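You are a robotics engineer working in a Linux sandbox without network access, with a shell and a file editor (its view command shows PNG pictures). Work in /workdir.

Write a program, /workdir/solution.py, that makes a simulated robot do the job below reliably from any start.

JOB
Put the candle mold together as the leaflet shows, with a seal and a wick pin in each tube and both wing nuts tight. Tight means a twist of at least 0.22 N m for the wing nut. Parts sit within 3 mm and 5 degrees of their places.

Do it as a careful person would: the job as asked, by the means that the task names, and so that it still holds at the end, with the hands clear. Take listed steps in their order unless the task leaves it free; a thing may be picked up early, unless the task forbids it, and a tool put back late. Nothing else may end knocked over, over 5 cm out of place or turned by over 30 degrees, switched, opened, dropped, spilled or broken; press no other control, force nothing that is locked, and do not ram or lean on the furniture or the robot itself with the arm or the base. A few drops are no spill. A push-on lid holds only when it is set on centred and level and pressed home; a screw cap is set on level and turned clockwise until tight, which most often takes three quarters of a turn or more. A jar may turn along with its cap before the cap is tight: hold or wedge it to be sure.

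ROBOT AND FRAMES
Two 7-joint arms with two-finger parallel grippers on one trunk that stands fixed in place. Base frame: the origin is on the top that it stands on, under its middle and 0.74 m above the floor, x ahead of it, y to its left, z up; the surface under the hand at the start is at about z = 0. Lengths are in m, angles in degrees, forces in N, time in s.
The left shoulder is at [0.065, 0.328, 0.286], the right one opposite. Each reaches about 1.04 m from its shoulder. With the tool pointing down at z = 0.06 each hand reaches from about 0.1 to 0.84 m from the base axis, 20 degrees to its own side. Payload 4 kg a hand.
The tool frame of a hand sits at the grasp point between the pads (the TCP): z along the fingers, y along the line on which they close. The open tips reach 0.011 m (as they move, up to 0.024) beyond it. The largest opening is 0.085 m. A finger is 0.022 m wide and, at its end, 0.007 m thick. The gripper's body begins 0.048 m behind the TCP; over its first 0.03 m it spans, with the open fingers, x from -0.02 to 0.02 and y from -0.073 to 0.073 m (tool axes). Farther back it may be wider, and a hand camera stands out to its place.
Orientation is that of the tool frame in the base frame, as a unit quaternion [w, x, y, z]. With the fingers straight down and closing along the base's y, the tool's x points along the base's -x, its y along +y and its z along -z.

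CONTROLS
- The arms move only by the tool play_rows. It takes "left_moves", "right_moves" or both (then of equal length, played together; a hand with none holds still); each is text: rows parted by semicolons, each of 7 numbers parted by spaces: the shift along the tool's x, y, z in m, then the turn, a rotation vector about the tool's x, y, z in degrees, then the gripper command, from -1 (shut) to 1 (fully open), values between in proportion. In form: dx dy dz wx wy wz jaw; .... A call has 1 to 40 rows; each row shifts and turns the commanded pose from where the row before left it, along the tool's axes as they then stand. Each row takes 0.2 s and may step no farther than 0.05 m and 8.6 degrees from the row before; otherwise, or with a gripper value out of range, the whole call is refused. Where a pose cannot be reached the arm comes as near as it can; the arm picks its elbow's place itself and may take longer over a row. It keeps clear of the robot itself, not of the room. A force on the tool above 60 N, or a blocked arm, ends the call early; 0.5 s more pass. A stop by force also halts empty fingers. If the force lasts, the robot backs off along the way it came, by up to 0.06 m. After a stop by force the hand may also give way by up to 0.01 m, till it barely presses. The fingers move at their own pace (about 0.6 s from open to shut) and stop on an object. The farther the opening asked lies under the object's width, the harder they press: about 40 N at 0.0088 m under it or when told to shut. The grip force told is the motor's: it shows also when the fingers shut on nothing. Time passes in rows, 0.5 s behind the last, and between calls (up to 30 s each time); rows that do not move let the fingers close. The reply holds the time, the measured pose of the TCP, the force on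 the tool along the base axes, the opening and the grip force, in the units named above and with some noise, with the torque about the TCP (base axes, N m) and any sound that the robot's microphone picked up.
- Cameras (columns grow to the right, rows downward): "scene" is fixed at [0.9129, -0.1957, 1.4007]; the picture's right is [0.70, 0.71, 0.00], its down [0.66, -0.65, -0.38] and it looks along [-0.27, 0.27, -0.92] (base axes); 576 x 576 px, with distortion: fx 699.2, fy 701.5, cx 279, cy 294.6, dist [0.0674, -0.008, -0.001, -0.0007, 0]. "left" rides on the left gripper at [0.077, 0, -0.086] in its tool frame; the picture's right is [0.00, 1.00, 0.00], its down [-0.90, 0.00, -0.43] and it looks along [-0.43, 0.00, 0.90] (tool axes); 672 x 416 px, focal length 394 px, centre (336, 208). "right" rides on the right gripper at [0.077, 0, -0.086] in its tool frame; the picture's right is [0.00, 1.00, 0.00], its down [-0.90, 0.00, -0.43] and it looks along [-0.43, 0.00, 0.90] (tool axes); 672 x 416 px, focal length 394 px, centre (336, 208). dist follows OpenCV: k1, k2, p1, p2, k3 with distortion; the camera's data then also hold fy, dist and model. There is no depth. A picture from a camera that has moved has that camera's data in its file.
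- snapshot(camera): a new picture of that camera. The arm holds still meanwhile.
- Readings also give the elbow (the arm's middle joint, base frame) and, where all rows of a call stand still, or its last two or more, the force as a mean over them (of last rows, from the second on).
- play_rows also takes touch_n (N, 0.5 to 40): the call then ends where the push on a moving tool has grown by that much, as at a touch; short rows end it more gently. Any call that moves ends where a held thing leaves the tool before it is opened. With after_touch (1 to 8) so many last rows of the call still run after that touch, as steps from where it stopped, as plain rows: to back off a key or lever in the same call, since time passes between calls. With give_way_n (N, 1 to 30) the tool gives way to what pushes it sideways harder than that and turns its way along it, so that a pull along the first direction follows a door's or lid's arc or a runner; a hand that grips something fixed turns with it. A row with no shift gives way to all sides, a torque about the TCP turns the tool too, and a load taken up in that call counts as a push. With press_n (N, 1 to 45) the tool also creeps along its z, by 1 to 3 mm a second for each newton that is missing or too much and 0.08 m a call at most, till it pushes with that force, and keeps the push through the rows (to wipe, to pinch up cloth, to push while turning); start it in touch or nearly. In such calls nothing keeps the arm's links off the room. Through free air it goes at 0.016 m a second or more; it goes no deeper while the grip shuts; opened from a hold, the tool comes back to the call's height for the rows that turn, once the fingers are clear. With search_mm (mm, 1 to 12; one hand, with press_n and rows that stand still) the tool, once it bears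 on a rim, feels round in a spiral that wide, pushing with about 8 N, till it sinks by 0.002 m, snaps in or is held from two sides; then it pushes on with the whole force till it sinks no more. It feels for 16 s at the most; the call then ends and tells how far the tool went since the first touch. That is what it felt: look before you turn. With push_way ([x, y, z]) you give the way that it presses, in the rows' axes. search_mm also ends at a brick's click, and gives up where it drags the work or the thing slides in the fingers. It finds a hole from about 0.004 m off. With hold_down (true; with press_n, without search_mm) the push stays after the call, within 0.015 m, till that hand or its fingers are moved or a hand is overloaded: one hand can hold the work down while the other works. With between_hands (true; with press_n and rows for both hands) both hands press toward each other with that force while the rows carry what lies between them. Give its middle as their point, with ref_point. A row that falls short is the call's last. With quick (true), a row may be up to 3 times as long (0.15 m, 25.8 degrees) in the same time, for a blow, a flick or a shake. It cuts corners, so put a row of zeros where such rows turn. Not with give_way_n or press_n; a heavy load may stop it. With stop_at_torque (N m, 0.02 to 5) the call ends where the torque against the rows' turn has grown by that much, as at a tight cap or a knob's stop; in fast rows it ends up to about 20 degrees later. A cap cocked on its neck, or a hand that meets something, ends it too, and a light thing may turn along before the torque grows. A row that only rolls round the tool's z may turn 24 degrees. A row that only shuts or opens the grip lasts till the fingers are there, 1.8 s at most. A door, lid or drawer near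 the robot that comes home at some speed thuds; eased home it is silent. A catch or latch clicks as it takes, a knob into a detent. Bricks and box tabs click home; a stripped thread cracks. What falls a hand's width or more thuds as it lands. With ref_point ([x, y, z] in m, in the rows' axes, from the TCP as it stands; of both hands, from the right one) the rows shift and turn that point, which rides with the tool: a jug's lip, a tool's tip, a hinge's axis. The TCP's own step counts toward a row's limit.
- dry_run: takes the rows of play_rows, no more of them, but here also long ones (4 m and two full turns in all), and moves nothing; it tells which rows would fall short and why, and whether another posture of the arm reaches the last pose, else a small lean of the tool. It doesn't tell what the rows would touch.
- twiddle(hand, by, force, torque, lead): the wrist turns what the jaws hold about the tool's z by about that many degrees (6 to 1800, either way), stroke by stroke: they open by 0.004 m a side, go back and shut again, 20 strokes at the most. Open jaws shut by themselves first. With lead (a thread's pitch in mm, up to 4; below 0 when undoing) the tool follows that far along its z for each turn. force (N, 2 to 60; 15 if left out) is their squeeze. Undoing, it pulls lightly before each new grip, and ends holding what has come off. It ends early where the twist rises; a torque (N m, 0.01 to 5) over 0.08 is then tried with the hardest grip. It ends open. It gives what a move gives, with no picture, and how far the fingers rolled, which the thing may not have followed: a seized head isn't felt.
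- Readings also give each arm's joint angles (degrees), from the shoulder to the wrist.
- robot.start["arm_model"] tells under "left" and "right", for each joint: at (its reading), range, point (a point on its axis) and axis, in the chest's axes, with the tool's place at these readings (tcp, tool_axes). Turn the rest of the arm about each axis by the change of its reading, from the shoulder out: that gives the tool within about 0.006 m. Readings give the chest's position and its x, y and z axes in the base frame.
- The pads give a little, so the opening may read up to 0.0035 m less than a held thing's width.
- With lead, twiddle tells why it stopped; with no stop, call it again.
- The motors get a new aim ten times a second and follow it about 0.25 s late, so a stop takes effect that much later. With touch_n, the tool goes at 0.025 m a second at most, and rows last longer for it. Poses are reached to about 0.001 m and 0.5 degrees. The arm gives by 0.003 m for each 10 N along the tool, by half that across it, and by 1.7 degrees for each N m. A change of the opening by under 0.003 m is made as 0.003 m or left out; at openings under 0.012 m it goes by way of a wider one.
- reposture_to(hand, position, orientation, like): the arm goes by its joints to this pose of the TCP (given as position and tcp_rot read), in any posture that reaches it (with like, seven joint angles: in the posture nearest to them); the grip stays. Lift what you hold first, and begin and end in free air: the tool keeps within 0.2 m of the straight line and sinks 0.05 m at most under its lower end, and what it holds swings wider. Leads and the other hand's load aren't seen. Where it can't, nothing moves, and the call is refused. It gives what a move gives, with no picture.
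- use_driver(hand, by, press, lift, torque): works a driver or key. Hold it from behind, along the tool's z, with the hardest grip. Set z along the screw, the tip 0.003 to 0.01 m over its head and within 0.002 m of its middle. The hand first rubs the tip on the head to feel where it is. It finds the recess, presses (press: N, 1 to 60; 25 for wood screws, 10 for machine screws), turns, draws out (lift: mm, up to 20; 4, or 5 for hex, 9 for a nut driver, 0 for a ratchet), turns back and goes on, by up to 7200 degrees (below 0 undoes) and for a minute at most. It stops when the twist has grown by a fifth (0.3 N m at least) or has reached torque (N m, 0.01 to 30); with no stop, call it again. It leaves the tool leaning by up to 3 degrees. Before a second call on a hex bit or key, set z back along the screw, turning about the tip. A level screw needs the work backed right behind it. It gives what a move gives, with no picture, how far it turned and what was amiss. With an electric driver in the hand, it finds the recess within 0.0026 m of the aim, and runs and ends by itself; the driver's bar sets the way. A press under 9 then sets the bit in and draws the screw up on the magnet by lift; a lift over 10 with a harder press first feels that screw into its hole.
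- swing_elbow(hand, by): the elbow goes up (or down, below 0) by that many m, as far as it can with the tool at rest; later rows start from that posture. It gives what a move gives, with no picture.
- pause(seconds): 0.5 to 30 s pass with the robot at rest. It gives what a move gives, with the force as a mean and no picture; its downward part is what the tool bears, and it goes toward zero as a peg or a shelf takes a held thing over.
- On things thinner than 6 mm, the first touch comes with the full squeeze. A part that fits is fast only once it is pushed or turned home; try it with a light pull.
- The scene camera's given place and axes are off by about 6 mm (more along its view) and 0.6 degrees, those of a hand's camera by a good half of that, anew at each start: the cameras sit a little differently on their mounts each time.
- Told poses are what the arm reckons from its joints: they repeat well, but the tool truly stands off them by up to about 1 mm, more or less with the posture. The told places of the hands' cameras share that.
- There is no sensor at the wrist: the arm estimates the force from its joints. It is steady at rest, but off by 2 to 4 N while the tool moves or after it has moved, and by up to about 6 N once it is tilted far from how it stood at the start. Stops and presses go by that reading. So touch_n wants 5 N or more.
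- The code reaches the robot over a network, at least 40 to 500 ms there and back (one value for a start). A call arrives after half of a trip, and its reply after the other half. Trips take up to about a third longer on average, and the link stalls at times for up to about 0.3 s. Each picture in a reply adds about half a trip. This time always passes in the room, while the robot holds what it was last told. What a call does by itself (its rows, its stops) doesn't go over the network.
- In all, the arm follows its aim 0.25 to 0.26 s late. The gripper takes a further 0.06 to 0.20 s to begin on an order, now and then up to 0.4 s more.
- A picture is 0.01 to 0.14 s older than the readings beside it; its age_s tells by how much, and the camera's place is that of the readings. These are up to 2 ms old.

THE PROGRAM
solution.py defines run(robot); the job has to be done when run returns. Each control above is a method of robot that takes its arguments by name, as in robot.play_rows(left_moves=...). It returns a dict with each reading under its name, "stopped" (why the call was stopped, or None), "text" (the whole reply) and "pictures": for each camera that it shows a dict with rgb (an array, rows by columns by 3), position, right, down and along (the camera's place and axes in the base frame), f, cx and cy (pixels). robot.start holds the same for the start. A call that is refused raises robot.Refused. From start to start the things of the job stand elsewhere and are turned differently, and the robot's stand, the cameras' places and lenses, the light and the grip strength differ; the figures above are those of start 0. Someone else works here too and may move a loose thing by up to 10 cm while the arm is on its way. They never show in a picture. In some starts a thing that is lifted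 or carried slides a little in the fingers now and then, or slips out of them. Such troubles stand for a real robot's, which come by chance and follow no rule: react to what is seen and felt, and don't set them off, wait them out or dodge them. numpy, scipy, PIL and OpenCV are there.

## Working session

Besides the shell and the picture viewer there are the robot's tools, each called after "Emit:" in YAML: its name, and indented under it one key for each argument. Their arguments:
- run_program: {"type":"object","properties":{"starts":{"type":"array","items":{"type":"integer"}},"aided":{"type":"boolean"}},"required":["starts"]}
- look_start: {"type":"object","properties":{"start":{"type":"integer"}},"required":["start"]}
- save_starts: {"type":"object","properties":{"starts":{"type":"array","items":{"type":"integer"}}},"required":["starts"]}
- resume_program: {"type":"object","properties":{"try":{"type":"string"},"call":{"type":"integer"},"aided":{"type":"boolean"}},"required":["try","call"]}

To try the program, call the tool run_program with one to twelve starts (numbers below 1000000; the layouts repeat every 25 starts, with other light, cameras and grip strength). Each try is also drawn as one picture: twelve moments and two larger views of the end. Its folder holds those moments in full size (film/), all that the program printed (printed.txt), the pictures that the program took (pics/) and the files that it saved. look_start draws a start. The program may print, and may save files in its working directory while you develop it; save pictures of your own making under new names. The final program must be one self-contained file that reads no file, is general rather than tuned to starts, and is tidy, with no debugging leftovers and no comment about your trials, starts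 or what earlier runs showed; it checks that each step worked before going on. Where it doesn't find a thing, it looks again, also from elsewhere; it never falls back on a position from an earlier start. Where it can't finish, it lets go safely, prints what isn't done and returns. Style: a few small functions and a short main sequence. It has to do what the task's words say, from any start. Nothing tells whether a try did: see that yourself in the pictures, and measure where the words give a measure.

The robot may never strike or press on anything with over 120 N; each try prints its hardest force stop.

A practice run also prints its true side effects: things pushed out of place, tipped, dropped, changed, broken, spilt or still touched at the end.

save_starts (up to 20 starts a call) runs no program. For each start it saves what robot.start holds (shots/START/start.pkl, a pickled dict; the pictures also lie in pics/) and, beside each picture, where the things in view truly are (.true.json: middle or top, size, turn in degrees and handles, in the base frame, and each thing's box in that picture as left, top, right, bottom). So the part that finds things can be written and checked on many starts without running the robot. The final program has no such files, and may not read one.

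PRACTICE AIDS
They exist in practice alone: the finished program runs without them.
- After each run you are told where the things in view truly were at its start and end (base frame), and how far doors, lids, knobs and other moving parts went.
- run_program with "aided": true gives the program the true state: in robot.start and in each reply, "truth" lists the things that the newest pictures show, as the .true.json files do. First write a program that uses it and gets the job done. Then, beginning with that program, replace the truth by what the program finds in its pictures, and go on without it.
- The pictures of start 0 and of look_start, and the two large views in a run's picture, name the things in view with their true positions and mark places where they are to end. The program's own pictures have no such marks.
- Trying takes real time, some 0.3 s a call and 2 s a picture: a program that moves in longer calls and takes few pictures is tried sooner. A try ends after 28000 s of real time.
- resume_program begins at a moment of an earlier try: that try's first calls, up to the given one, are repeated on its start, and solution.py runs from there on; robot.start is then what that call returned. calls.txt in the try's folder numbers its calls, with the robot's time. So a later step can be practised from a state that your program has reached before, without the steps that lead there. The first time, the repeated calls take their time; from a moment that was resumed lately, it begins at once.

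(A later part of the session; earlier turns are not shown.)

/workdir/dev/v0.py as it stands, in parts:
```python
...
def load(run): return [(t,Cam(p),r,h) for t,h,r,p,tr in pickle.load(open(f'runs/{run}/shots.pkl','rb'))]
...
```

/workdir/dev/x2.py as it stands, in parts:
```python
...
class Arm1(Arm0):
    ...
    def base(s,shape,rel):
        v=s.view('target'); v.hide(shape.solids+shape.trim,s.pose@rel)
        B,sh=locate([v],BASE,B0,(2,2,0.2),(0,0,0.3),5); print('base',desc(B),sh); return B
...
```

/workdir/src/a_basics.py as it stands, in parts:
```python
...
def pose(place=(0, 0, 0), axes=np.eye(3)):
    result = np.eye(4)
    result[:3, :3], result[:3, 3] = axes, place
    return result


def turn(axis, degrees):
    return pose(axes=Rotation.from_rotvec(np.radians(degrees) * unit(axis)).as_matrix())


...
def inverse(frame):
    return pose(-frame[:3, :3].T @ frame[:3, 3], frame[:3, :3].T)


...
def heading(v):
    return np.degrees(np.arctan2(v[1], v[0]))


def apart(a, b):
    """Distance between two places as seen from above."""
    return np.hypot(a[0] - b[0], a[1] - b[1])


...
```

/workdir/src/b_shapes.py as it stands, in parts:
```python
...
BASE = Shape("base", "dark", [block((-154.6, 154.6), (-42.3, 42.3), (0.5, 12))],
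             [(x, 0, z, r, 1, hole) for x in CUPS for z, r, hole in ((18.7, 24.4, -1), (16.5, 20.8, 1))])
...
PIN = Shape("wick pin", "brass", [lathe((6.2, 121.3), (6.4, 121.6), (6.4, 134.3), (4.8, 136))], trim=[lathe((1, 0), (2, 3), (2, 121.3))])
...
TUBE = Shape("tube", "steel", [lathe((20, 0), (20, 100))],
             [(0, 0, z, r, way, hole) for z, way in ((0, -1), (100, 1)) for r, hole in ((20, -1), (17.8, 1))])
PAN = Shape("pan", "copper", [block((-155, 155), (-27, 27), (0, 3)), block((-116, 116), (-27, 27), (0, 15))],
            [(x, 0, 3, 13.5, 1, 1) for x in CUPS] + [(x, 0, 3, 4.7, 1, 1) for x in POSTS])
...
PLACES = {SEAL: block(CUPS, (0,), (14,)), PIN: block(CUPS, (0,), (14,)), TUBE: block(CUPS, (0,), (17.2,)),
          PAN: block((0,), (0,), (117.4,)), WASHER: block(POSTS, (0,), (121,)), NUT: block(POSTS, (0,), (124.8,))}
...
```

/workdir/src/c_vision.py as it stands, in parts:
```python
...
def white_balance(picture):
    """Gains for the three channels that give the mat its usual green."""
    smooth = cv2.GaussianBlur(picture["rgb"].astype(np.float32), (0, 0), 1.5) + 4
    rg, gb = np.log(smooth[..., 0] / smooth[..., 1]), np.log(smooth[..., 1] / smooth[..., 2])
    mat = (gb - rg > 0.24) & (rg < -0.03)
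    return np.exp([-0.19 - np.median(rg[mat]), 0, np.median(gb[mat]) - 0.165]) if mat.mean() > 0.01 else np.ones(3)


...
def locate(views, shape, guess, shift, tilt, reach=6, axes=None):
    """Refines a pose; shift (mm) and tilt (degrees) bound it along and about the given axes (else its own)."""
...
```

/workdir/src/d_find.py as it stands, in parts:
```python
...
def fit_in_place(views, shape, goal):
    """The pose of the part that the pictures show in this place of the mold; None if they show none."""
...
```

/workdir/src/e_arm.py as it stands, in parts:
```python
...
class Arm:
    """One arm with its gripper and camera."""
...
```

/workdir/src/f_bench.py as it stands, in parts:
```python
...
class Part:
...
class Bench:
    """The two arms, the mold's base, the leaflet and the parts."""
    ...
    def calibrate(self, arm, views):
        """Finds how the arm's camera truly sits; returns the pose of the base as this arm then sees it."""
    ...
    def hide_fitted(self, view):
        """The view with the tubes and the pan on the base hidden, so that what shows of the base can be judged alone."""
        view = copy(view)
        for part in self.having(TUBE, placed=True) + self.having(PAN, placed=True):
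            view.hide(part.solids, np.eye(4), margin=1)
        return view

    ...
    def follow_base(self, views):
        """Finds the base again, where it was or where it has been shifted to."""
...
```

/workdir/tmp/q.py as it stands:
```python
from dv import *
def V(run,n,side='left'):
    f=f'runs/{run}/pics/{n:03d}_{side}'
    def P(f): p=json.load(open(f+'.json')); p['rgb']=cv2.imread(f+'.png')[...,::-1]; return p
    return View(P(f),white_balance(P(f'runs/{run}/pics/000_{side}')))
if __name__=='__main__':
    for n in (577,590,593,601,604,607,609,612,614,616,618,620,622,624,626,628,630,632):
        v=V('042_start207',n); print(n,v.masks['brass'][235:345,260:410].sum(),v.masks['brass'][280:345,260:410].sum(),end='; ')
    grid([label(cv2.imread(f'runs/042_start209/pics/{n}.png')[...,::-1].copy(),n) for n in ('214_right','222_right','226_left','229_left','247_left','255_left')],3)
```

Emit:
run_program:
  starts: [207,209,213,214,215,216,217,218,219,221,222,223]

```text
start 207: the program ran to its end; ended at 2300 s after 1000 calls; force stops 0; side effects: none; picture: runs/043_start207/film.png
truly, at the start (base frame, m): mold tube middle [0.237, -0.027, 0.059], turned 34.0 degrees; rubber seal middle [0.225, -0.268, 0.018], turned -135.0 degrees; wick pin middle [0.286, -0.096, 0.077], turned 34.0 degrees; mold tube middle [0.059, -0.227, 0.05], turned -7.0 degrees; rubber seal middle [0.339, -0.194, 0.018], turned 111.0 degrees; wick pin middle [0.219, -0.143, 0.077], turned 34.0 degrees; mold tube middle [0.66, 0.353, 0.059], turned 38.0 degrees; rubber seal middle [0.761, 0.114, 0.018], turned 13.0 degrees; wick pin middle [0.642, 0.145, 0.077], turned 34.0 degrees; mold tube middle [0.775, 0.351, 0.05], turned -39.0 degrees; rubber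 seal middle [0.702, -0.026, 0.009], turned 20.0 degrees; wick pin middle [0.706, 0.189, 0.077], turned 34.0 degrees; pouring pan middle [0.496, -0.027, 0.025], turned 34.0 degrees; fiber washer middle [0.184, -0.207, 0.021], turned 34.0 degrees; fiber washer middle [0.781, 0.196, 0.021], turned 34.0 degrees; wing nut middle [0.836, 0.082, 0.007], turned 168.0 degrees
truly, at the end (base frame, m): mold tube middle [0.409, 0.052, 0.076], turned 101.0 degrees; rubber seal middle [0.361, 0.019, 0.032], turned -63.0 degrees; wick pin middle [0.409, 0.05, 0.091], turned 49.0 degrees; mold tube middle [0.505, 0.117, 0.076], turned -12.0 degrees; rubber seal middle [0.408, 0.051, 0.032], turned -171.0 degrees; wick pin middle [0.362, 0.018, 0.091], turned 63.0 degrees; mold tube middle [0.361, 0.019, 0.076], turned 9.0 degrees; wick pin middle [0.458, 0.082, 0.091], turned 19.0 degrees; mold tube middle [0.457, 0.084, 0.076], turned -26.0 degrees; rubber seal middle [0.457, 0.084, 0.032], turned 52.0 degrees; wick pin middle [0.506, 0.115, 0.091], turned 20.0 degrees; pouring pan middle [0.433, 0.068, 0.134], turned 34.0 degrees; fiber washer middle [0.318, -0.009, 0.132], turned 165.0 degrees; fiber washer middle [0.547, 0.145, 0.132], turned 74.0 degrees; wing nut middle [0.318, -0.009, 0.145], turned -108.0 degrees; wing nut middle [0.547, 0.145, 0.145], turned -80.0 degrees
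Trying again: something is in the left hand's way.
The mold is together and both wing nuts are tight.

start 209: the program ran to its end; ended at 3208 s after 1377 calls; force stops 0; side effects: mold tube3 on the floor; picture: runs/043_start209/film.png
truly, at the start (base frame, m): mold tube middle [0.305, -0.389, 0.05], turned 158.0 degrees; rubber seal middle [0.556, -0.245, 0.018], turned -79.0 degrees; wick pin middle [0.459, -0.145, 0.077], turned 81.0 degrees; mold tube middle [0.357, -0.191, 0.059], turned -108.0 degrees; rubber seal middle [0.483, -0.378, 0.009], turned 176.0 degrees; wick pin middle [0.449, -0.226, 0.077], turned 81.0 degrees; mold tube middle [0.699, 0.182, 0.05], turned 53.0 degrees; rubber seal middle [0.388, 0.412, 0.018], turned 5.0 degrees; wick pin middle [0.524, 0.28, 0.077], turned 81.0 degrees; mold tube middle [0.703, 0.271, 0.05], turned 103.0 degrees; rubber seal middle [0.44, 0.473, 0.018], turned 1.0 degrees; wick pin middle [0.536, 0.358, 0.077], turned 81.0 degrees; pouring pan middle [0.551, 0.057, 0.025], turned 81.0 degrees; fiber washer middle [0.472, -0.295, 0.021], turned 81.0 degrees; fiber washer middle [0.582, 0.417, 0.021], turned 81.0 degrees; wing nut middle [0.346, -0.26, 0.015], turned -164.0 degrees
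truly, at the end (base frame, m): mold tube middle [0.443, 0.103, 0.076], turned 125.0 degrees; wick pin middle [0.439, 0.101, 0.091], turned 111.0 degrees; mold tube middle [0.434, 0.045, 0.076], turned -94.0 degrees; rubber seal middle [0.452, 0.16, 0.032], turned -174.0 degrees; wick pin middle [0.452, 0.156, 0.091], turned 111.0 degrees; mold tube middle [0.425, -0.012, 0.076], turned -5.0 degrees; wick pin middle [0.438, 0.044, 0.091], turned 51.0 degrees; mold tube middle [0.973, 0.413, -0.72], turned 120.0 degrees; wick pin middle [0.427, -0.016, 0.091], turned 37.0 degrees; pouring pan middle [0.552, 0.057, 0.025], turned 81.0 degrees; fiber washer middle [0.472, -0.295, 0.021], turned 81.0 degrees; fiber washer middle [0.582, 0.417, 0.021], turned 81.0 degrees; wing nut middle [0.346, -0.26, 0.015], turned -164.0 degrees; wing nut middle [0.47, 0.283, 0.015], turned 136.0 degrees
Trying again: the seal is not where it was.
Trying again: the left arm was stopped: stopped in row 5 (left hand): the held thing left the tool; the commanded pose is now the measured one.
Trying again: no loose part of this kind is in sight and within reach.
Trying again: no loose part of this kind is in sight and within reach.
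Trying again: no loose part of this kind is in sight and within reach.
Trying again: no loose part of this kind is in sight and within reach.
Trying again: no loose part of this kind is in sight and within reach.
Trying again: no loose part of this kind is in sight and within reach.
Trying again: no loose part of this kind is in sight and within reach.
Not finished: no loose part of this kind is in sight and within reach. Not fitted: 1 x tube. Not fitted: 1 x pan. Not fitted: 2 x washer. Not fitted: 2 x wing nut.

start 213: the program ran to its end; ended at 1955 s after 909 calls; force stops 0; side effects: none; picture: runs/043_start213/film.png
truly, at the start (base frame, m): mold tube middle [0.264, 0.032, 0.059], turned -112.0 degrees; rubber seal middle [0.247, -0.163, 0.018], turned -14.0 degrees; wick pin middle [0.383, -0.038, 0.077], turned 52.0 degrees; mold tube middle [0.311, -0.032, 0.059], turned -107.0 degrees; rubber seal middle [0.179, -0.109, 0.018], turned -74.0 degrees; wick pin middle [0.335, -0.104, 0.077], turned 52.0 degrees; mold tube middle [0.597, 0.495, 0.059], turned 151.0 degrees; rubber seal middle [0.686, 0.05, 0.009], turned 68.0 degrees; wick pin middle [0.647, 0.301, 0.077], turned 52.0 degrees; mold tube middle [0.792, 0.224, 0.05], turned -77.0 degrees; rubber seal middle [0.842, 0.375, 0.018], turned -109.0 degrees; wick pin middle [0.694, 0.363, 0.077], turned 52.0 degrees; pouring pan middle [0.562, 0.093, 0.025], turned 52.0 degrees; fiber washer middle [0.321, -0.176, 0.021], turned 52.0 degrees; fiber washer middle [0.763, 0.392, 0.021], turned 52.0 degrees; wing nut middle [0.387, -0.186, 0.016], turned -57.0 degrees
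truly, at the end (base frame, m): mold tube middle [0.489, 0.186, 0.076], turned -46.0 degrees; wick pin middle [0.419, 0.096, 0.091], turned 65.0 degrees; mold tube middle [0.417, 0.094, 0.076], turned -131.0 degrees; wick pin middle [0.49, 0.185, 0.091], turned 82.0 degrees; mold tube middle [0.452, 0.14, 0.076], turned 51.0 degrees; wick pin middle [0.525, 0.233, 0.091], turned 53.0 degrees; mold tube middle [0.524, 0.232, 0.076], turned -24.0 degrees; wick pin middle [0.454, 0.139, 0.091], turned 20.0 degrees; pouring pan middle [0.469, 0.163, 0.134], turned 52.0 degrees; fiber washer middle [0.386, 0.055, 0.132], turned -5.0 degrees; fiber washer middle [0.555, 0.272, 0.132], turned 94.0 degrees; wing nut middle [0.386, 0.054, 0.145], turned -106.0 degrees; wing nut middle [0.555, 0.272, 0.145], turned -70.0 degrees
The mold is together and both wing nuts are tight.

start 214: the program ran to its end; ended at 1946 s after 995 calls; force stops 0; side effects: none; picture: runs/043_start214/film.png
truly, at the start (base frame, m): mold tube middle [0.264, -0.081, 0.059], turned 84.0 degrees; rubber seal middle [0.143, -0.111, 0.015], turned 162.0 degrees; wick pin middle [0.369, -0.055, 0.077], turned 48.0 degrees; mold tube middle [0.383, -0.156, 0.059], turned -173.0 degrees; rubber seal middle [0.186, -0.041, 0.018], turned -144.0 degrees; mold tube middle [0.868, 0.231, 0.019], turned 50.0 degrees; rubber seal middle [0.618, 0.34, 0.018], turned -169.0 degrees; wick pin middle [0.656, 0.265, 0.077], turned 48.0 degrees; mold tube middle [0.573, 0.408, 0.059], turned -51.0 degrees; rubber seal middle [0.599, -0.033, 0.009], turned 46.0 degrees; wick pin middle [0.708, 0.324, 0.077], turned 48.0 degrees; pouring pan middle [0.556, 0.064, 0.025], turned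 48.0 degrees; fiber washer middle [0.297, -0.187, 0.021], turned 48.0 degrees; fiber washer middle [0.779, 0.348, 0.021], turned 48.0 degrees; wing nut middle [0.349, -0.24, 0.016], turned -94.0 degrees; wing nut middle [0.752, 0.408, 0.015], turned -88.0 degrees
truly, at the end (base frame, m): mold tube middle [0.413, 0.075, 0.076], turned 133.0 degrees; wick pin middle [0.452, 0.12, 0.091], turned 77.0 degrees; mold tube middle [0.491, 0.161, 0.076], turned -105.0 degrees; rubber seal middle [0.413, 0.075, 0.032], turned -53.0 degrees; wick pin middle [0.414, 0.076, 0.091], turned 61.0 degrees; mold tube middle [0.53, 0.204, 0.076], turned 101.0 degrees; rubber seal middle [0.491, 0.161, 0.032], turned 130.0 degrees; wick pin middle [0.492, 0.162, 0.091], turned 34.0 degrees; mold tube middle [0.452, 0.118, 0.076], turned -61.0 degrees; rubber seal middle [0.452, 0.118, 0.032], turned 106.0 degrees; wick pin middle [0.528, 0.204, 0.091], turned 34.0 degrees; pouring pan middle [0.47, 0.14, 0.134], turned 48.0 degrees; fiber washer middle [0.378, 0.038, 0.132], turned -24.0 degrees; fiber washer middle [0.564, 0.243, 0.132], turned 85.0 degrees; wing nut middle [0.379, 0.038, 0.145], turned -106.0 degrees; wing nut middle [0.564, 0.242, 0.145], turned -76.0 degrees
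Trying again: the left arm was stopped: stopped in row 4 (left hand): the held thing left the tool; the commanded pose is now the measured one.
The mold is together and both wing nuts are tight.

start 215: the program ran to its end; ended at 1899 s after 943 calls; force stops 0; side effects: none; picture: runs/043_start215/film.png
truly, at the start (base frame, m): mold tube middle [0.239, -0.048, 0.059], turned -89.0 degrees; rubber seal middle [0.064, -0.155, 0.009], turned -69.0 degrees; wick pin middle [0.289, -0.089, 0.077], turned 44.0 degrees; mold tube middle [0.171, -0.084, 0.059], turned 44.0 degrees; rubber seal middle [0.114, -0.219, 0.009], turned -15.0 degrees; wick pin middle [0.231, -0.147, 0.077], turned 44.0 degrees; mold tube middle [0.512, 0.306, 0.059], turned -179.0 degrees; rubber seal middle [0.732, 0.15, 0.013], turned 119.0 degrees; wick pin middle [0.599, 0.208, 0.077], turned 44.0 degrees; mold tube middle [0.492, 0.417, 0.019], turned 43.0 degrees; rubber seal middle [0.805, 0.185, 0.009], turned 139.0 degrees; wick pin middle [0.656, 0.262, 0.077], turned 44.0 degrees; pouring pan middle [0.503, 0.014, 0.025], turned -122.0 degrees; fiber washer middle [0.207, -0.216, 0.021], turned 44.0 degrees; fiber washer middle [0.728, 0.281, 0.021], turned 44.0 degrees; wing nut middle [0.286, -0.2, 0.015], turned 87.0 degrees
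truly, at the end (base frame, m): mold tube middle [0.385, 0.078, 0.076], turned -30.0 degrees; wick pin middle [0.344, 0.037, 0.091], turned 59.0 degrees; mold tube middle [0.427, 0.118, 0.076], turned 163.0 degrees; wick pin middle [0.47, 0.156, 0.091], turned 104.0 degrees; mold tube middle [0.343, 0.038, 0.076], turned -178.0 degrees; wick pin middle [0.383, 0.076, 0.091], turned 28.0 degrees; mold tube middle [0.468, 0.158, 0.076], turned -126.0 degrees; wick pin middle [0.428, 0.117, 0.091], turned 14.0 degrees; pouring pan middle [0.407, 0.098, 0.134], turned 44.0 degrees; fiber washer middle [0.306, 0.002, 0.132], turned -1.0 degrees; fiber washer middle [0.506, 0.193, 0.132], turned 89.0 degrees; wing nut middle [0.506, 0.193, 0.145], turned -77.0 degrees; wing nut middle [0.306, 0.003, 0.145], turned -116.0 degrees
Trying again: the seal is not where it was.
The mold is together and both wing nuts are tight.

start 216: the program ran to its end; ended at 1798 s after 892 calls; force stops 0; side effects: none; picture: runs/043_start216/film.png
truly, at the start (base frame, m): mold tube middle [0.538, -0.173, 0.059], turned 89.0 degrees; rubber seal middle [0.489, -0.244, 0.018], turned 92.0 degrees; wick pin middle [0.449, -0.152, 0.077], turned 76.0 degrees; mold tube middle [0.498, -0.388, 0.05], turned -22.0 degrees; rubber seal middle [0.325, -0.301, 0.018], turned 158.0 degrees; wick pin middle [0.431, -0.232, 0.077], turned 76.0 degrees; mold tube middle [0.67, 0.045, 0.05], turned -12.0 degrees; rubber seal middle [0.495, 0.325, 0.018], turned -170.0 degrees; wick pin middle [0.552, 0.265, 0.077], turned 76.0 degrees; mold tube middle [0.717, 0.259, 0.05], turned -46.0 degrees; rubber seal middle [0.687, 0.114, 0.009], turned -14.0 degrees; wick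 pin middle [0.571, 0.341, 0.077], turned 76.0 degrees; pouring pan middle [0.55, 0.047, 0.025], turned -99.0 degrees; fiber washer middle [0.447, -0.303, 0.021], turned 76.0 degrees; fiber washer middle [0.622, 0.395, 0.021], turned 76.0 degrees; wing nut middle [0.355, -0.37, 0.007], turned 111.0 degrees
truly, at the end (base frame, m): mold tube middle [0.455, 0.096, 0.076], turned 162.0 degrees; rubber seal middle [0.469, 0.152, 0.032], turned 17.0 degrees; wick pin middle [0.442, 0.04, 0.091], turned 77.0 degrees; mold tube middle [0.469, 0.152, 0.076], turned 32.0 degrees; wick pin middle [0.469, 0.153, 0.091], turned 76.0 degrees; mold tube middle [0.426, -0.017, 0.076], turned -59.0 degrees; rubber seal middle [0.455, 0.095, 0.032], turned -25.0 degrees; wick pin middle [0.454, 0.097, 0.091], turned 59.0 degrees; mold tube middle [0.441, 0.039, 0.076], turned -105.0 degrees; wick pin middle [0.428, -0.016, 0.091], turned 32.0 degrees; pouring pan middle [0.448, 0.066, 0.134], turned -104.0 degrees; fiber washer middle [0.481, 0.202, 0.132], turned 151.0 degrees; fiber washer middle [0.413, -0.066, 0.132], turned -29.0 degrees; wing nut middle [0.414, -0.066, 0.145], turned -109.0 degrees; wing nut middle [0.481, 0.201, 0.145], turned 89.0 degrees
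The mold is together and both wing nuts are tight.

start 217: the program ran to its end; ended at 2158 s after 1058 calls; force stops 0; side effects: none; picture: runs/043_start217/film.png
truly, at the start (base frame, m): mold tube middle [0.116, -0.173, 0.05], turned -48.0 degrees; rubber seal middle [0.397, -0.114, 0.018], turned 43.0 degrees; wick pin middle [0.347, -0.058, 0.077], turned 43.0 degrees; mold tube middle [0.258, -0.061, 0.059], turned 179.0 degrees; rubber seal middle [0.3, -0.223, 0.018], turned 16.0 degrees; wick pin middle [0.289, -0.115, 0.077], turned 43.0 degrees; mold tube middle [0.791, 0.44, 0.05], turned -103.0 degrees; rubber seal middle [0.745, 0.241, 0.018], turned 99.0 degrees; wick pin middle [0.66, 0.236, 0.077], turned 43.0 degrees; mold tube middle [0.583, 0.484, 0.02], turned 41.0 degrees; rubber seal middle [0.689, 0.432, 0.018], turned 90.0 degrees; wick pin middle [0.717, 0.291, 0.077], turned 43.0 degrees; pouring pan middle [0.544, 0.044, 0.025], turned 43.0 degrees; fiber washer middle [0.264, -0.184, 0.021], turned 43.0 degrees; fiber washer middle [0.789, 0.309, 0.021], turned 43.0 degrees; wing nut middle [0.342, -0.134, 0.015], turned 79.0 degrees
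truly, at the end (base frame, m): mold tube middle [0.444, 0.108, 0.076], turned 39.0 degrees; wick pin middle [0.443, 0.108, 0.091], turned 58.0 degrees; mold tube middle [0.401, 0.069, 0.076], turned -134.0 degrees; wick pin middle [0.402, 0.067, 0.091], turned 73.0 degrees; mold tube middle [0.487, 0.148, 0.076], turned -93.0 degrees; wick pin middle [0.487, 0.146, 0.091], turned 28.0 degrees; mold tube middle [0.529, 0.187, 0.076], turned 113.0 degrees; wick pin middle [0.53, 0.188, 0.091], turned 29.0 degrees; pouring pan middle [0.466, 0.128, 0.134], turned 43.0 degrees; fiber washer middle [0.364, 0.034, 0.132], turned 135.0 degrees; fiber washer middle [0.566, 0.222, 0.132], turned 88.0 degrees; wing nut middle [0.364, 0.034, 0.145], turned -105.0 degrees; wing nut middle [0.566, 0.222, 0.145], turned -73.0 degrees
Trying again: the left arm was stopped: stopped in row 1 (left hand): the held thing left the tool; the commanded pose is now the measured one.
Trying again: the wick pin is not in the fingers as it was.
The mold is together and both wing nuts are tight.

start 218: the program ran to its end; ended at 20 s after 5 calls; force stops 0; side effects: none; picture: runs/043_start218/film.png
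truly, at the start (base frame, m): mold tube middle [0.282, 0.042, 0.029], turned 153.0 degrees; rubber seal middle [0.228, -0.077, 0.018], turned -36.0 degrees; wick pin middle [0.383, 0.014, 0.077], turned 46.0 degrees; mold tube middle [0.34, -0.189, 0.059], turned -144.0 degrees; rubber seal middle [0.22, -0.172, 0.009], turned -30.0 degrees; wick pin middle [0.33, -0.054, 0.077], turned 52.0 degrees; mold tube middle [0.608, 0.492, 0.059], turned 135.0 degrees; rubber seal middle [0.739, 0.252, 0.015], turned 178.0 degrees; wick pin middle [0.654, 0.345, 0.077], turned 51.0 degrees; mold tube middle [0.745, 0.139, 0.02], turned -130.0 degrees; rubber seal middle [0.814, 0.363, 0.018], turned 29.0 degrees; wick pin middle [0.704, 0.406, 0.077], turned 51.0 degrees; pouring pan middle [0.565, 0.139, 0.025], turned 51.0 degrees; fiber washer middle [0.318, -0.124, 0.021], turned 51.0 degrees; fiber washer middle [0.773, 0.434, 0.021], turned 51.0 degrees; wing nut middle [0.315, 0.004, 0.016], turned -116.0 degrees
truly, at the end (base frame, m): mold tube middle [0.282, 0.042, 0.029], turned 153.0 degrees; rubber seal middle [0.228, -0.077, 0.018], turned -36.0 degrees; wick pin middle [0.383, 0.014, 0.077], turned 46.0 degrees; mold tube middle [0.34, -0.189, 0.059], turned -144.0 degrees; rubber seal middle [0.22, -0.172, 0.009], turned -30.0 degrees; wick pin middle [0.33, -0.054, 0.077], turned 52.0 degrees; mold tube middle [0.608, 0.492, 0.059], turned 135.0 degrees; rubber seal middle [0.739, 0.252, 0.015], turned 178.0 degrees; wick pin middle [0.654, 0.345, 0.077], turned 51.0 degrees; mold tube middle [0.745, 0.139, 0.02], turned -130.0 degrees; rubber seal middle [0.814, 0.363, 0.018], turned 29.0 degrees; wick pin middle [0.704, 0.406, 0.077], turned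 51.0 degrees; pouring pan middle [0.565, 0.139, 0.025], turned 51.0 degrees; fiber washer middle [0.318, -0.124, 0.021], turned 51.0 degrees; fiber washer middle [0.773, 0.434, 0.021], turned 51.0 degrees; wing nut middle [0.315, 0.004, 0.016], turned -116.0 degrees
Not finished: the leaflet lies over the mold. Not fitted: 4 x seal. Not fitted: 4 x wick pin. Not fitted: 4 x tube. Not fitted: 1 x pan. Not fitted: 2 x washer. Not fitted: 2 x wing nut.

start 219: the program ran to its end; ended at 2260 s after 1197 calls; force stops 0; side effects: none; picture: runs/043_start219/film.png
truly, at the start (base frame, m): mold tube middle [0.308, -0.059, 0.059], turned 168.0 degrees; rubber seal middle [0.194, -0.094, 0.018], turned -112.0 degrees; wick pin middle [0.36, -0.085, 0.077], turned 54.0 degrees; mold tube middle [0.386, -0.194, 0.059], turned 166.0 degrees; rubber seal middle [0.144, -0.171, 0.015], turned 70.0 degrees; wick pin middle [0.314, -0.152, 0.077], turned 54.0 degrees; mold tube middle [0.766, 0.416, 0.05], turned -159.0 degrees; rubber seal middle [0.699, 0.229, 0.018], turned 69.0 degrees; wick pin middle [0.61, 0.265, 0.077], turned 54.0 degrees; mold tube middle [0.596, 0.481, 0.059], turned -175.0 degrees; rubber seal middle [0.765, 0.177, 0.009], turned -155.0 degrees; wick pin middle [0.655, 0.329, 0.077], turned 54.0 degrees; pouring pan middle [0.546, 0.056, 0.025], turned -116.0 degrees; fiber washer middle [0.303, -0.224, 0.021], turned 54.0 degrees; fiber washer middle [0.723, 0.361, 0.021], turned 54.0 degrees; wing nut middle [0.251, -0.128, 0.015], turned -155.0 degrees
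truly, at the end (base frame, m): mold tube middle [0.39, 0.05, 0.076], turned 146.0 degrees; rubber seal middle [0.424, 0.096, 0.032], turned -8.0 degrees; wick pin middle [0.422, 0.095, 0.091], turned 68.0 degrees; mold tube middle [0.457, 0.144, 0.076], turned -106.0 degrees; wick pin middle [0.455, 0.146, 0.091], turned 84.0 degrees; mold tube middle [0.491, 0.191, 0.076], turned 95.0 degrees; wick pin middle [0.389, 0.052, 0.091], turned 25.0 degrees; mold tube middle [0.423, 0.097, 0.076], turned -173.0 degrees; wick pin middle [0.492, 0.19, 0.091], turned 40.0 degrees; pouring pan middle [0.44, 0.122, 0.134], turned 54.0 degrees; fiber washer middle [0.359, 0.009, 0.132], turned -8.0 degrees; fiber washer middle [0.52, 0.233, 0.132], turned 98.0 degrees; wing nut middle [0.36, 0.009, 0.145], turned -104.0 degrees; wing nut middle [0.52, 0.233, 0.145], turned -76.0 degrees
Trying again: the seal is not where it was.
Not finished: a wick pin does not stay upright.

start 221: the program ran to its end; ended at 1902 s after 901 calls; force stops 0; side effects: none; picture: runs/043_start221/film.png
truly, at the start (base frame, m): mold tube middle [0.203, -0.257, 0.019], turned -48.0 degrees; rubber seal middle [0.166, -0.073, 0.018], turned -9.0 degrees; wick pin middle [0.355, -0.061, 0.077], turned 42.0 degrees; mold tube middle [0.112, -0.145, 0.05], turned -149.0 degrees; rubber seal middle [0.343, -0.225, 0.018], turned 7.0 degrees; wick pin middle [0.295, -0.117, 0.077], turned 42.0 degrees; mold tube middle [0.621, 0.383, 0.059], turned 11.0 degrees; rubber seal middle [0.752, 0.077, 0.009], turned -14.0 degrees; wick pin middle [0.676, 0.224, 0.077], turned 42.0 degrees; mold tube middle [0.786, 0.364, 0.059], turned 138.0 degrees; rubber seal middle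 [0.722, 0.403, 0.018], turned -149.0 degrees; wick pin middle [0.735, 0.277, 0.077], turned 42.0 degrees; pouring pan middle [0.555, 0.035, 0.025], turned 42.0 degrees; fiber washer middle [0.269, -0.185, 0.021], turned 42.0 degrees; fiber washer middle [0.808, 0.293, 0.021], turned 42.0 degrees; wing nut middle [0.264, -0.011, 0.015], turned 57.0 degrees
truly, at the end (base frame, m): mold tube middle [0.544, 0.179, 0.076], turned 145.0 degrees; rubber seal middle [0.457, 0.102, 0.032], turned 80.0 degrees; wick pin middle [0.456, 0.1, 0.091], turned 56.0 degrees; mold tube middle [0.457, 0.102, 0.076], turned -73.0 degrees; wick pin middle [0.413, 0.065, 0.091], turned 71.0 degrees; mold tube middle [0.413, 0.063, 0.076], turned 3.0 degrees; rubber seal middle [0.544, 0.179, 0.032], turned 18.0 degrees; wick pin middle [0.502, 0.139, 0.091], turned 27.0 degrees; mold tube middle [0.5, 0.14, 0.076], turned 52.0 degrees; rubber seal middle [0.501, 0.14, 0.032], turned -148.0 degrees; wick pin middle [0.546, 0.178, 0.091], turned 26.0 degrees; pouring pan middle [0.477, 0.121, 0.134], turned 42.0 degrees; fiber washer middle [0.375, 0.03, 0.132], turned 134.0 degrees; fiber washer middle [0.581, 0.213, 0.132], turned 84.0 degrees; wing nut middle [0.375, 0.029, 0.145], turned -106.0 degrees; wing nut middle [0.582, 0.213, 0.145], turned -75.0 degrees
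The mold is together and both wing nuts are tight.

start 222: the program ran to its end; ended at 2029 s after 1048 calls; force stops 0; side effects: none; picture: runs/043_start222/film.png
truly, at the start (base frame, m): mold tube middle [0.313, -0.039, 0.059], turned -74.0 degrees; rubber seal middle [0.418, -0.155, 0.018], turned -120.0 degrees; wick pin middle [0.358, -0.079, 0.077], turned 48.0 degrees; mold tube middle [0.242, -0.103, 0.059], turned -4.0 degrees; rubber seal middle [0.345, -0.179, 0.018], turned 168.0 degrees; wick pin middle [0.305, -0.141, 0.077], turned 48.0 degrees; mold tube middle [0.691, 0.051, 0.05], turned -170.0 degrees; rubber seal middle [0.567, 0.374, 0.018], turned -103.0 degrees; wick pin middle [0.645, 0.241, 0.077], turned 48.0 degrees; mold tube middle [0.789, 0.234, 0.059], turned -140.0 degrees; rubber seal middle [0.702, 0.477, 0.009], turned -92.0 degrees; wick pin middle [0.697, 0.3, 0.077], turned 48.0 degrees; pouring pan middle [0.545, 0.04, 0.025], turned 48.0 degrees; fiber washer middle [0.767, 0.324, 0.021], turned 48.0 degrees; wing nut middle [0.17, -0.16, 0.014], turned -4.0 degrees; wing nut middle [0.865, 0.319, 0.007], turned 132.0 degrees
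truly, at the end (base frame, m): mold tube middle [0.441, 0.094, 0.076], turned 19.0 degrees; rubber seal middle [0.441, 0.094, 0.032], turned -47.0 degrees; wick pin middle [0.442, 0.094, 0.091], turned 79.0 degrees; mold tube middle [0.402, 0.051, 0.076], turned 69.0 degrees; wick pin middle [0.481, 0.139, 0.091], turned 78.0 degrees; mold tube middle [0.479, 0.138, 0.076], turned 120.0 degrees; rubber seal middle [0.402, 0.051, 0.032], turned -92.0 degrees; wick pin middle [0.402, 0.05, 0.091], turned 18.0 degrees; mold tube middle [0.519, 0.181, 0.076], turned -109.0 degrees; rubber seal middle [0.48, 0.138, 0.032], turned -121.0 degrees; wick pin middle [0.52, 0.181, 0.091], turned 33.0 degrees; pouring pan middle [0.461, 0.116, 0.134], turned 48.0 degrees; fiber washer middle [0.368, 0.013, 0.132], turned -2.0 degrees; fiber washer middle [0.553, 0.219, 0.132], turned 94.0 degrees; wing nut middle [0.552, 0.219, 0.145], turned 100.0 degrees; wing nut middle [0.368, 0.014, 0.145], turned 60.0 degrees
Trying again: the left arm was stopped: stopped in row 3 (left hand): the held thing left the tool; the commanded pose is now the measured one.
Trying again: the wing nut is not where it was.
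Trying again: something is in the left hand's way.
The mold is together and both wing nuts are tight.

start 223: the program ran to its end; ended at 2362 s after 1315 calls; force stops 0; side effects: none; picture: runs/043_start223/film.png
truly, at the start (base frame, m): mold tube middle [0.346, -0.197, 0.059], turned -26.0 degrees; rubber seal middle [0.234, -0.036, 0.018], turned -88.0 degrees; wick pin middle [0.361, -0.071, 0.077], turned 38.0 degrees; mold tube middle [0.15, -0.068, 0.059], turned 140.0 degrees; mold tube middle [0.669, 0.38, 0.059], turned 127.0 degrees; rubber seal middle [0.806, 0.041, 0.009], turned -116.0 degrees; wick pin middle [0.698, 0.196, 0.077], turned 38.0 degrees; mold tube middle [0.63, 0.338, 0.059], turned -51.0 degrees; rubber seal middle [0.778, 0.398, 0.016], turned 3.0 degrees; wick pin middle [0.759, 0.245, 0.077], turned 38.0 degrees; pouring pan middle [0.594, -0.022, 0.022], turned -149.0 degrees; fiber washer middle [0.833, 0.257, 0.021], turned 38.0 degrees; wing nut middle [0.917, 0.227, 0.007], turned -80.0 degrees; candle mold leaflet middle [0.375, 0.313, 0.133], turned 37.0 degrees; candle mold base middle [0.495, 0.104, 0.076], turned 38.0 degrees; candle mold board middle [0.513, 0.081, 0.02], turned 38.0 degrees
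truly, at the end (base frame, m): mold tube middle [0.471, 0.086, 0.076], turned 22.0 degrees; wick pin middle [0.426, 0.051, 0.091], turned 54.0 degrees; mold tube middle [0.426, 0.05, 0.076], turned -145.0 degrees; wick pin middle [0.474, 0.087, 0.091], turned 69.0 degrees; mold tube middle [0.517, 0.122, 0.076], turned 96.0 degrees; wick pin middle [0.52, 0.123, 0.091], turned 24.0 degrees; mold tube middle [0.561, 0.159, 0.076], turned -155.0 degrees; wick pin middle [0.565, 0.159, 0.091], turned 24.0 degrees; pouring pan middle [0.495, 0.104, 0.134], turned -141.0 degrees; fiber washer middle [0.387, 0.018, 0.132], turned 147.0 degrees; fiber washer middle [0.601, 0.19, 0.132], turned 78.0 degrees; wing nut middle [0.386, 0.018, 0.145], turned -115.0 degrees; wing nut middle [0.601, 0.191, 0.145], turned -86.0 degrees
Trying again: the wing nut is not where it was.
Not finished: a wick pin does not stay upright.
```

```bash
cd /workdir && export PYTHONPATH=dev:tmp:$PYTHONPATH && ls -ld --time-style=full-iso runs/043* | awk '{print substr($7,1,5),$9}' | tr '\n' ' '; cat > tmp/q4.py <<'E'
from q import *
import types
def P(f): p=json.load(open(f+'.json')); p['rgb']=cv2.imread(f+'.png')[...,::-1]; return p
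for run,c,yaw in (('043_start223',(.495,.104),38.4),('043_start219',(.440,.121),54.4)):
    ns=sorted(int(os.path.basename(f).split('_')[0]) for f in glob.glob(f'runs/{run}/pics/*_left.png'))
    st=pickle.load(open('shots/7/start.pkl','rb'))
    class R:
        start=st
        def snapshot(s,camera): return {'pictures':{camera:P(f'runs/{run}/pics/{s.n:03d}_left')}}
    r=R(); arm=Arm(r,'left'); arm.tint=white_balance(P(f'runs/{run}/pics/000_left'))
    def look(n,w): r.n=n; arm.opening=w; return arm.look()
    b=Bench.__new__(Bench); b.base=pose([*c,.009])@turn(Z,yaw); b.parts=[]
    vs=[look(n,.085) for n in ns[1:20]]
    for _ in range(2): b.base=b.calibrate(arm,vs)
    print(run,'base',b.base[:3,3]*1000,heading(b.base[:3,0])); base0=b.base.copy()
    b.parts=[Part(s,b.base@pose(p),True) for s in (TUBE,PAN) for p in PLACES[s]]
    late=[look(n,.0146) for n in ns[-110:]]
    for k in (0,30,60,100):
        F,s=locate([b.hide_fitted(v) for v in late[k:k+8]],BASE,b.base,(5,5,0),(0,0,2),10); print(' late base',(F-base0)[:2,3]*1000,round(heading(F[:3,0])-heading(base0[:3,0]),2),round(s,2))
    ups=[base0@pose(p) for p in PLACES[PIN]]; seq=[[] for _ in ups]
    for n,m,v in zip(ns[-110:],ns[-111:],late):
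        if n-m<6: continue
        tool=v.told@inverse(arm.mount); i=int(np.argmin([apart(tool[:3,3],u[:3,3]) for u in ups]))
        if apart(tool[:3,3],ups[i][:3,3])>.01: continue
        F=fit_in_place([v],PIN,ups[i]); seq[i].append('%d t%s>%s'%(n,np.round((tool-ups[i])[:2,3]*1000).astype(int),None if F is None else np.round(F[:2,2]*136,1)))
    for i,s in enumerate(seq): print(' pin',i,' | '.join(s))
E
python tmp/q4.py
```

```text
05:20 runs/043_start207 05:11 runs/043_start209 05:05 runs/043_start213 05:11 runs/043_start214 05:07 runs/043_start215 04:58 runs/043_start216 05:12 runs/043_start217 03:30 runs/043_start218 05:18 runs/043_start219 05:04 runs/043_start221 05:05 runs/043_start222 05:31 runs/043_start223 043_start223 base [495.6997 104.0328   9.1711] 38.45738115235596
 late base [-0.9454 -0.0469] 0.4 0.94
 late base [-1.0099 -0.0009] 0.4 0.97
 late base [-1.1419  0.0603] 0.35 0.97
 late base [-0.9242  0.0815] 0.39 0.98
 pin 0 1044 t[ 2 -3]>[ 5.1 -0.9] | 1050 t[-1  1]>[-0.9  4.7] | 1056 t[ 2 -2]>[ 5.7 -0.7] | 1096 t[ 0 -3]>[ 5.3 -2.1] | 1102 t[-2  1]>[0.7 5.5] | 1108 t[ 1 -3]>[ 3.9 -4.3] | 1142 t[ 0 -3]>[ 0.2 -2.9] | 1207 t[-2  2]>[1.  5.3] | 1213 t[ 0 -3]>[ 4.2 -8. ] | 1220 t[0 3]>[0.7 2.8] | 1286 t[-2 -1]>[-2.7  1.4] | 1374 t[ 1 -3]>[ 4.7 -2.8] | 1381 t[-2  1]>[-1.3  2.7]
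 pin 1 1028 t[-3  1]>[-0.4  7.6] | 1034 t[ 1 -4]>[ 3.9 -2.1] | 1080 t[-2  1]>[-1.3  6.6] | 1086 t[ 2 -3]>[ 4.6 -1.8] | 1132 t[-2 -1]>[-1.7  3.9] | 1191 t[ 1 -4]>[ 4.9 -3.5] | 1197 t[-1  2]>[2.2 4.3] | 1270 t[-1 -2]>[ 2.  -4.3] | 1276 t[0 2]>[2.4 3.4] | 1335 t[-2 -1]>[ 1.9 -5.5] | 1341 t[0 3]>[3.3 2.8]
 pin 2 1018 t[ 3 -2]>[ 3.  -1.6] | 1175 t[-2 -1]>[-2.3  8. ] | 1181 t[ 2 -3]>[ 3.2 -3.2] | 1260 t[-2  1]>[1.  4.3] | 1312 t[-2 -1]>[ 0.3 -4.7] | 1319 t[1 3]>[4.8 3.3] | 1325 t[-1 -1]>[ 1.5 -4. ] | 1360 t[0 2]>[2.6 3.4]
 pin 3 990 t[3 2]>[ 6.6 -1.9] | 996 t[-2  1]>None | 1006 t[ 3 -2]>[ 2.5 -0.4] | 1152 t[-2  1]>[-1.1  6. ] | 1159 t[ 2 -3]>[ 6.4 -2. ] | 1165 t[-1  1]>[3.4 3. ] | 1230 t[-1  0]>[ 1.2 -7.2] | 1237 t[1 3]>[5.9 2.5] | 1243 t[-2  0]>[ 1.5 -7.1] | 1296 t[-1 -1]>[ 0.6 -7.1] | 1302 t[0 2]>[2.5 2.8]
043_start219 base [439.2163 120.9185   8.72  ] 54.28071105974419
 late base [ 0.479  -0.3375] -0.14 0.75
 late base [0.0523 0.0008] 0.04 0.98
 late base [-0.0675  0.0521] 0.12 0.95
 late base [-0.1167 -0.0022] 0.05 0.99
 pin 0 1031 t[ 1 -2]>[-1.6 -3. ] | 1137 t[3 1]>[2.8 2.3] | 1176 t[-2 -3]>[-8.2  1.1] | 1182 t[3 0]>[ 1.9 -0.5] | 1211 t[-1  3]>[-1.2  4.8] | 1217 t[ 0 -3]>[ 0.4 -4.5] | 1223 t[-1  3]>[0.7 3.9] | 1248 t[-2 -4]>[-9.8 -0.6] | 1254 t[3 1]>[ 2.6 -5.6] | 1260 t[-2  2]>[-0.9  4. ]
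 pin 1 1012 t[ 1 -2]>[-3.5 -7.6] | 1018 t[1 3]>[-2.6  3.1] | 1054 t[ 1 -2]>[-3.7 -5.1] | 1060 t[2 2]>[0.7 2.8] | 1066 t[ 1 -3]>[3.6 2.8] | 1105 t[ 2 -1]>[ 0.2 -3.8]
 pin 2 1001 t[-3  0]>[-3.2  0.4] | 1154 t[ 2 -2]>[-0.1 -4.8] | 1160 t[0 2]>[-3.2  2.8]
 pin 3 984 t[3 0]>[0.9 6.5] | 990 t[-1 -2]>[-2.3 -3. ] | 1089 t[2 0]>[ 2.4 -1.3]
```

View /workdir/runs/043_start209/film.png

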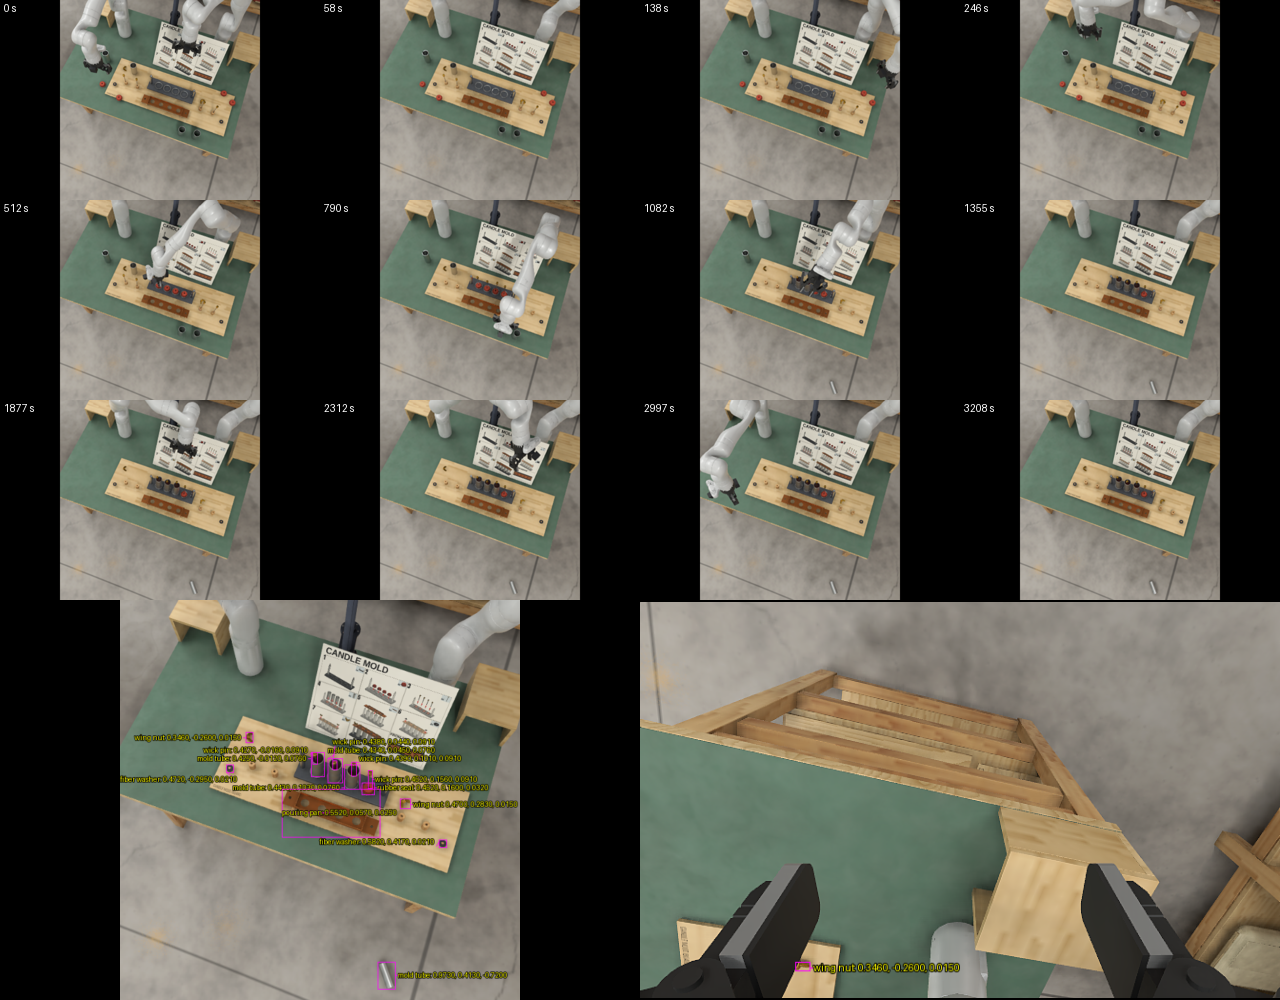

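View /workdir/runs/043_start218/pics/000_scene.png

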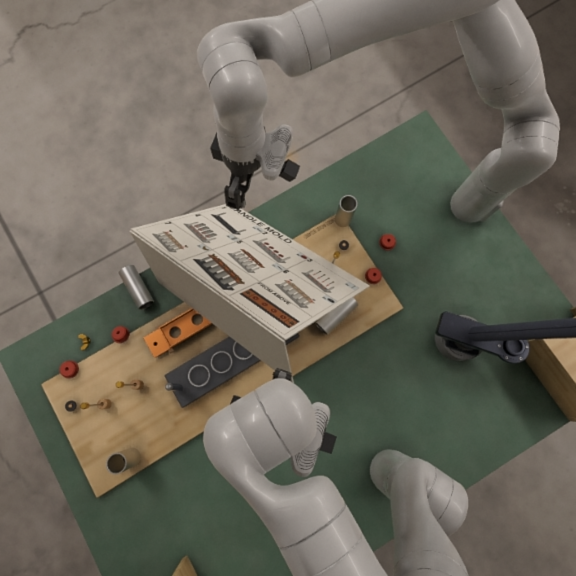

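```bash
cd /workdir && export PYTHONPATH=dev:tmp:$PYTHONPATH && cat > tmp/q5.py <<'E'
from q import *
def P(f): p=json.load(open(f+'.json')); p['rgb']=cv2.imread(f+'.png')[...,::-1]; return p
st=pickle.load(open('shots/7/start.pkl','rb'))
RUNS={'042_start200':(.513,.191,52),'042_start201':(.450,.134,54),'042_start202':(.489,.079,34),'042_start203':(.473,.159,47),'042_start204':(.486,.081,36),'042_start205':(.472,.123,46),'042_start206':(.467,.114,39),'042_start208':(.415,.065,38),'042_start210':(.448,.09,53),'042_start211':(.514,.189,49),
'043_start207':(.433,.068,34),'043_start213':(.470,.163,52),'043_start214':(.471,.14,48),'043_start215':(.406,.098,44),'043_start216':(.448,.067,76),'043_start217':(.465,.128,43),'043_start219':(.44,.121,54),'043_start221':(.478,.121,42),'043_start222':(.46,.116,48),'043_start223':(.495,.104,38.4)}
for run,(x,y,yaw) in RUNS.items():
    ns=sorted(int(os.path.basename(f).split('_')[0]) for f in glob.glob(f'runs/{run}/pics/*_left.png'))
    class R:
        start=st
        def snapshot(s,camera): return {'pictures':{camera:P(f'runs/{run}/pics/{s.n:03d}_left')}}
    r=R(); arm=Arm(r,'left'); arm.tint=white_balance(P(f'runs/{run}/pics/000_left'))
    def look(n,w): r.n=n; arm.opening=w; return arm.look()
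    b=Bench.__new__(Bench); b.base=pose([x,y,.009])@turn(Z,yaw); b.parts=[]
    vs=[look(n,.085) for n in ns[1:20]]
    try:
        for _ in range(2): b.base=b.calibrate(arm,vs)
    except Trouble as e: print(run,e); continue
    base0=b.base.copy(); out=[]
    close=[n for n,m in zip(ns[1:],ns) if n-m<6]
    for sel in (close[-8:],close[-16:-8]):
        b.base=base0; b.parts=[Part(s,b.base@pose(p),True) for s in (TUBE,PAN) for p in PLACES[s]]
        b.follow_base([look(n,.0146) for n in sel]); out.append('%s %.2f'%(np.round((b.base-base0)[:2,3]*1000,1),heading(b.base[:3,0])-heading(base0[:3,0])))
    print(run,' | '.join(out),flush=True)
E
timeout 400 python tmp/q5.py
```

```text
042_start200 [ 0.9 -0.3] 0.04 | [ 0.8 -0.3] 0.06
042_start201 [ 1.4 -0.2] 0.07 | [ 1.5 -0.1] 0.06
042_start202 [ 0.4 -0.1] -0.10 | [ 0.4 -0.1] -0.12
042_start203 [ 0.3 -0.2] -0.01 | [ 0.3 -0.2] -0.05
042_start204 [-0.1  0. ] -0.02 | [0.1 0.2] -0.02
042_start205 [ 0.3 -0. ] -0.06 | [ 0.2 -0. ] -0.07
042_start206 [ 0.4 -0.3] 0.01 | [ 0.4 -0.4] 0.04
042_start208 [ 0.2 -0.3] -0.02 | [ 0.2 -0.3] -0.01
042_start210 [-0.1  0.1] -0.02 | [-0.1  0.2] -0.01
042_start211 [ 0.4 -0.6] -0.02 | [ 0.5 -0.4] 0.00
043_start207 [ 0.2 -0.7] -0.06 | [ 0.3 -0.7] -0.07
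043_start213 [-0.3 -1. ] 0.11 | [-0.3 -1. ] 0.15
043_start214 [-0.  -1.2] 0.01 | [-0.1 -1.4] -0.01
043_start215 [0.3 0.1] -0.00 | [0.2 0.1] 0.01
043_start216 [ 0.2 -0.6] 0.02 | [ 0.3 -0.7] 0.01
043_start217 [ 0.  -0.2] -0.15 | [ 0.  -0.2] -0.15
043_start219 [-0.   0.1] 0.05 | [-0.1  0.1] 0.07
043_start221 [-0.1 -0.5] 0.02 | [-0.2 -0.5] 0.03
043_start222 [ 0.5 -0.1] -0.03 | [ 0.4 -0.3] -0.07
043_start223 [-1. -0.] 0.38 | [-1.  0.] 0.38
```

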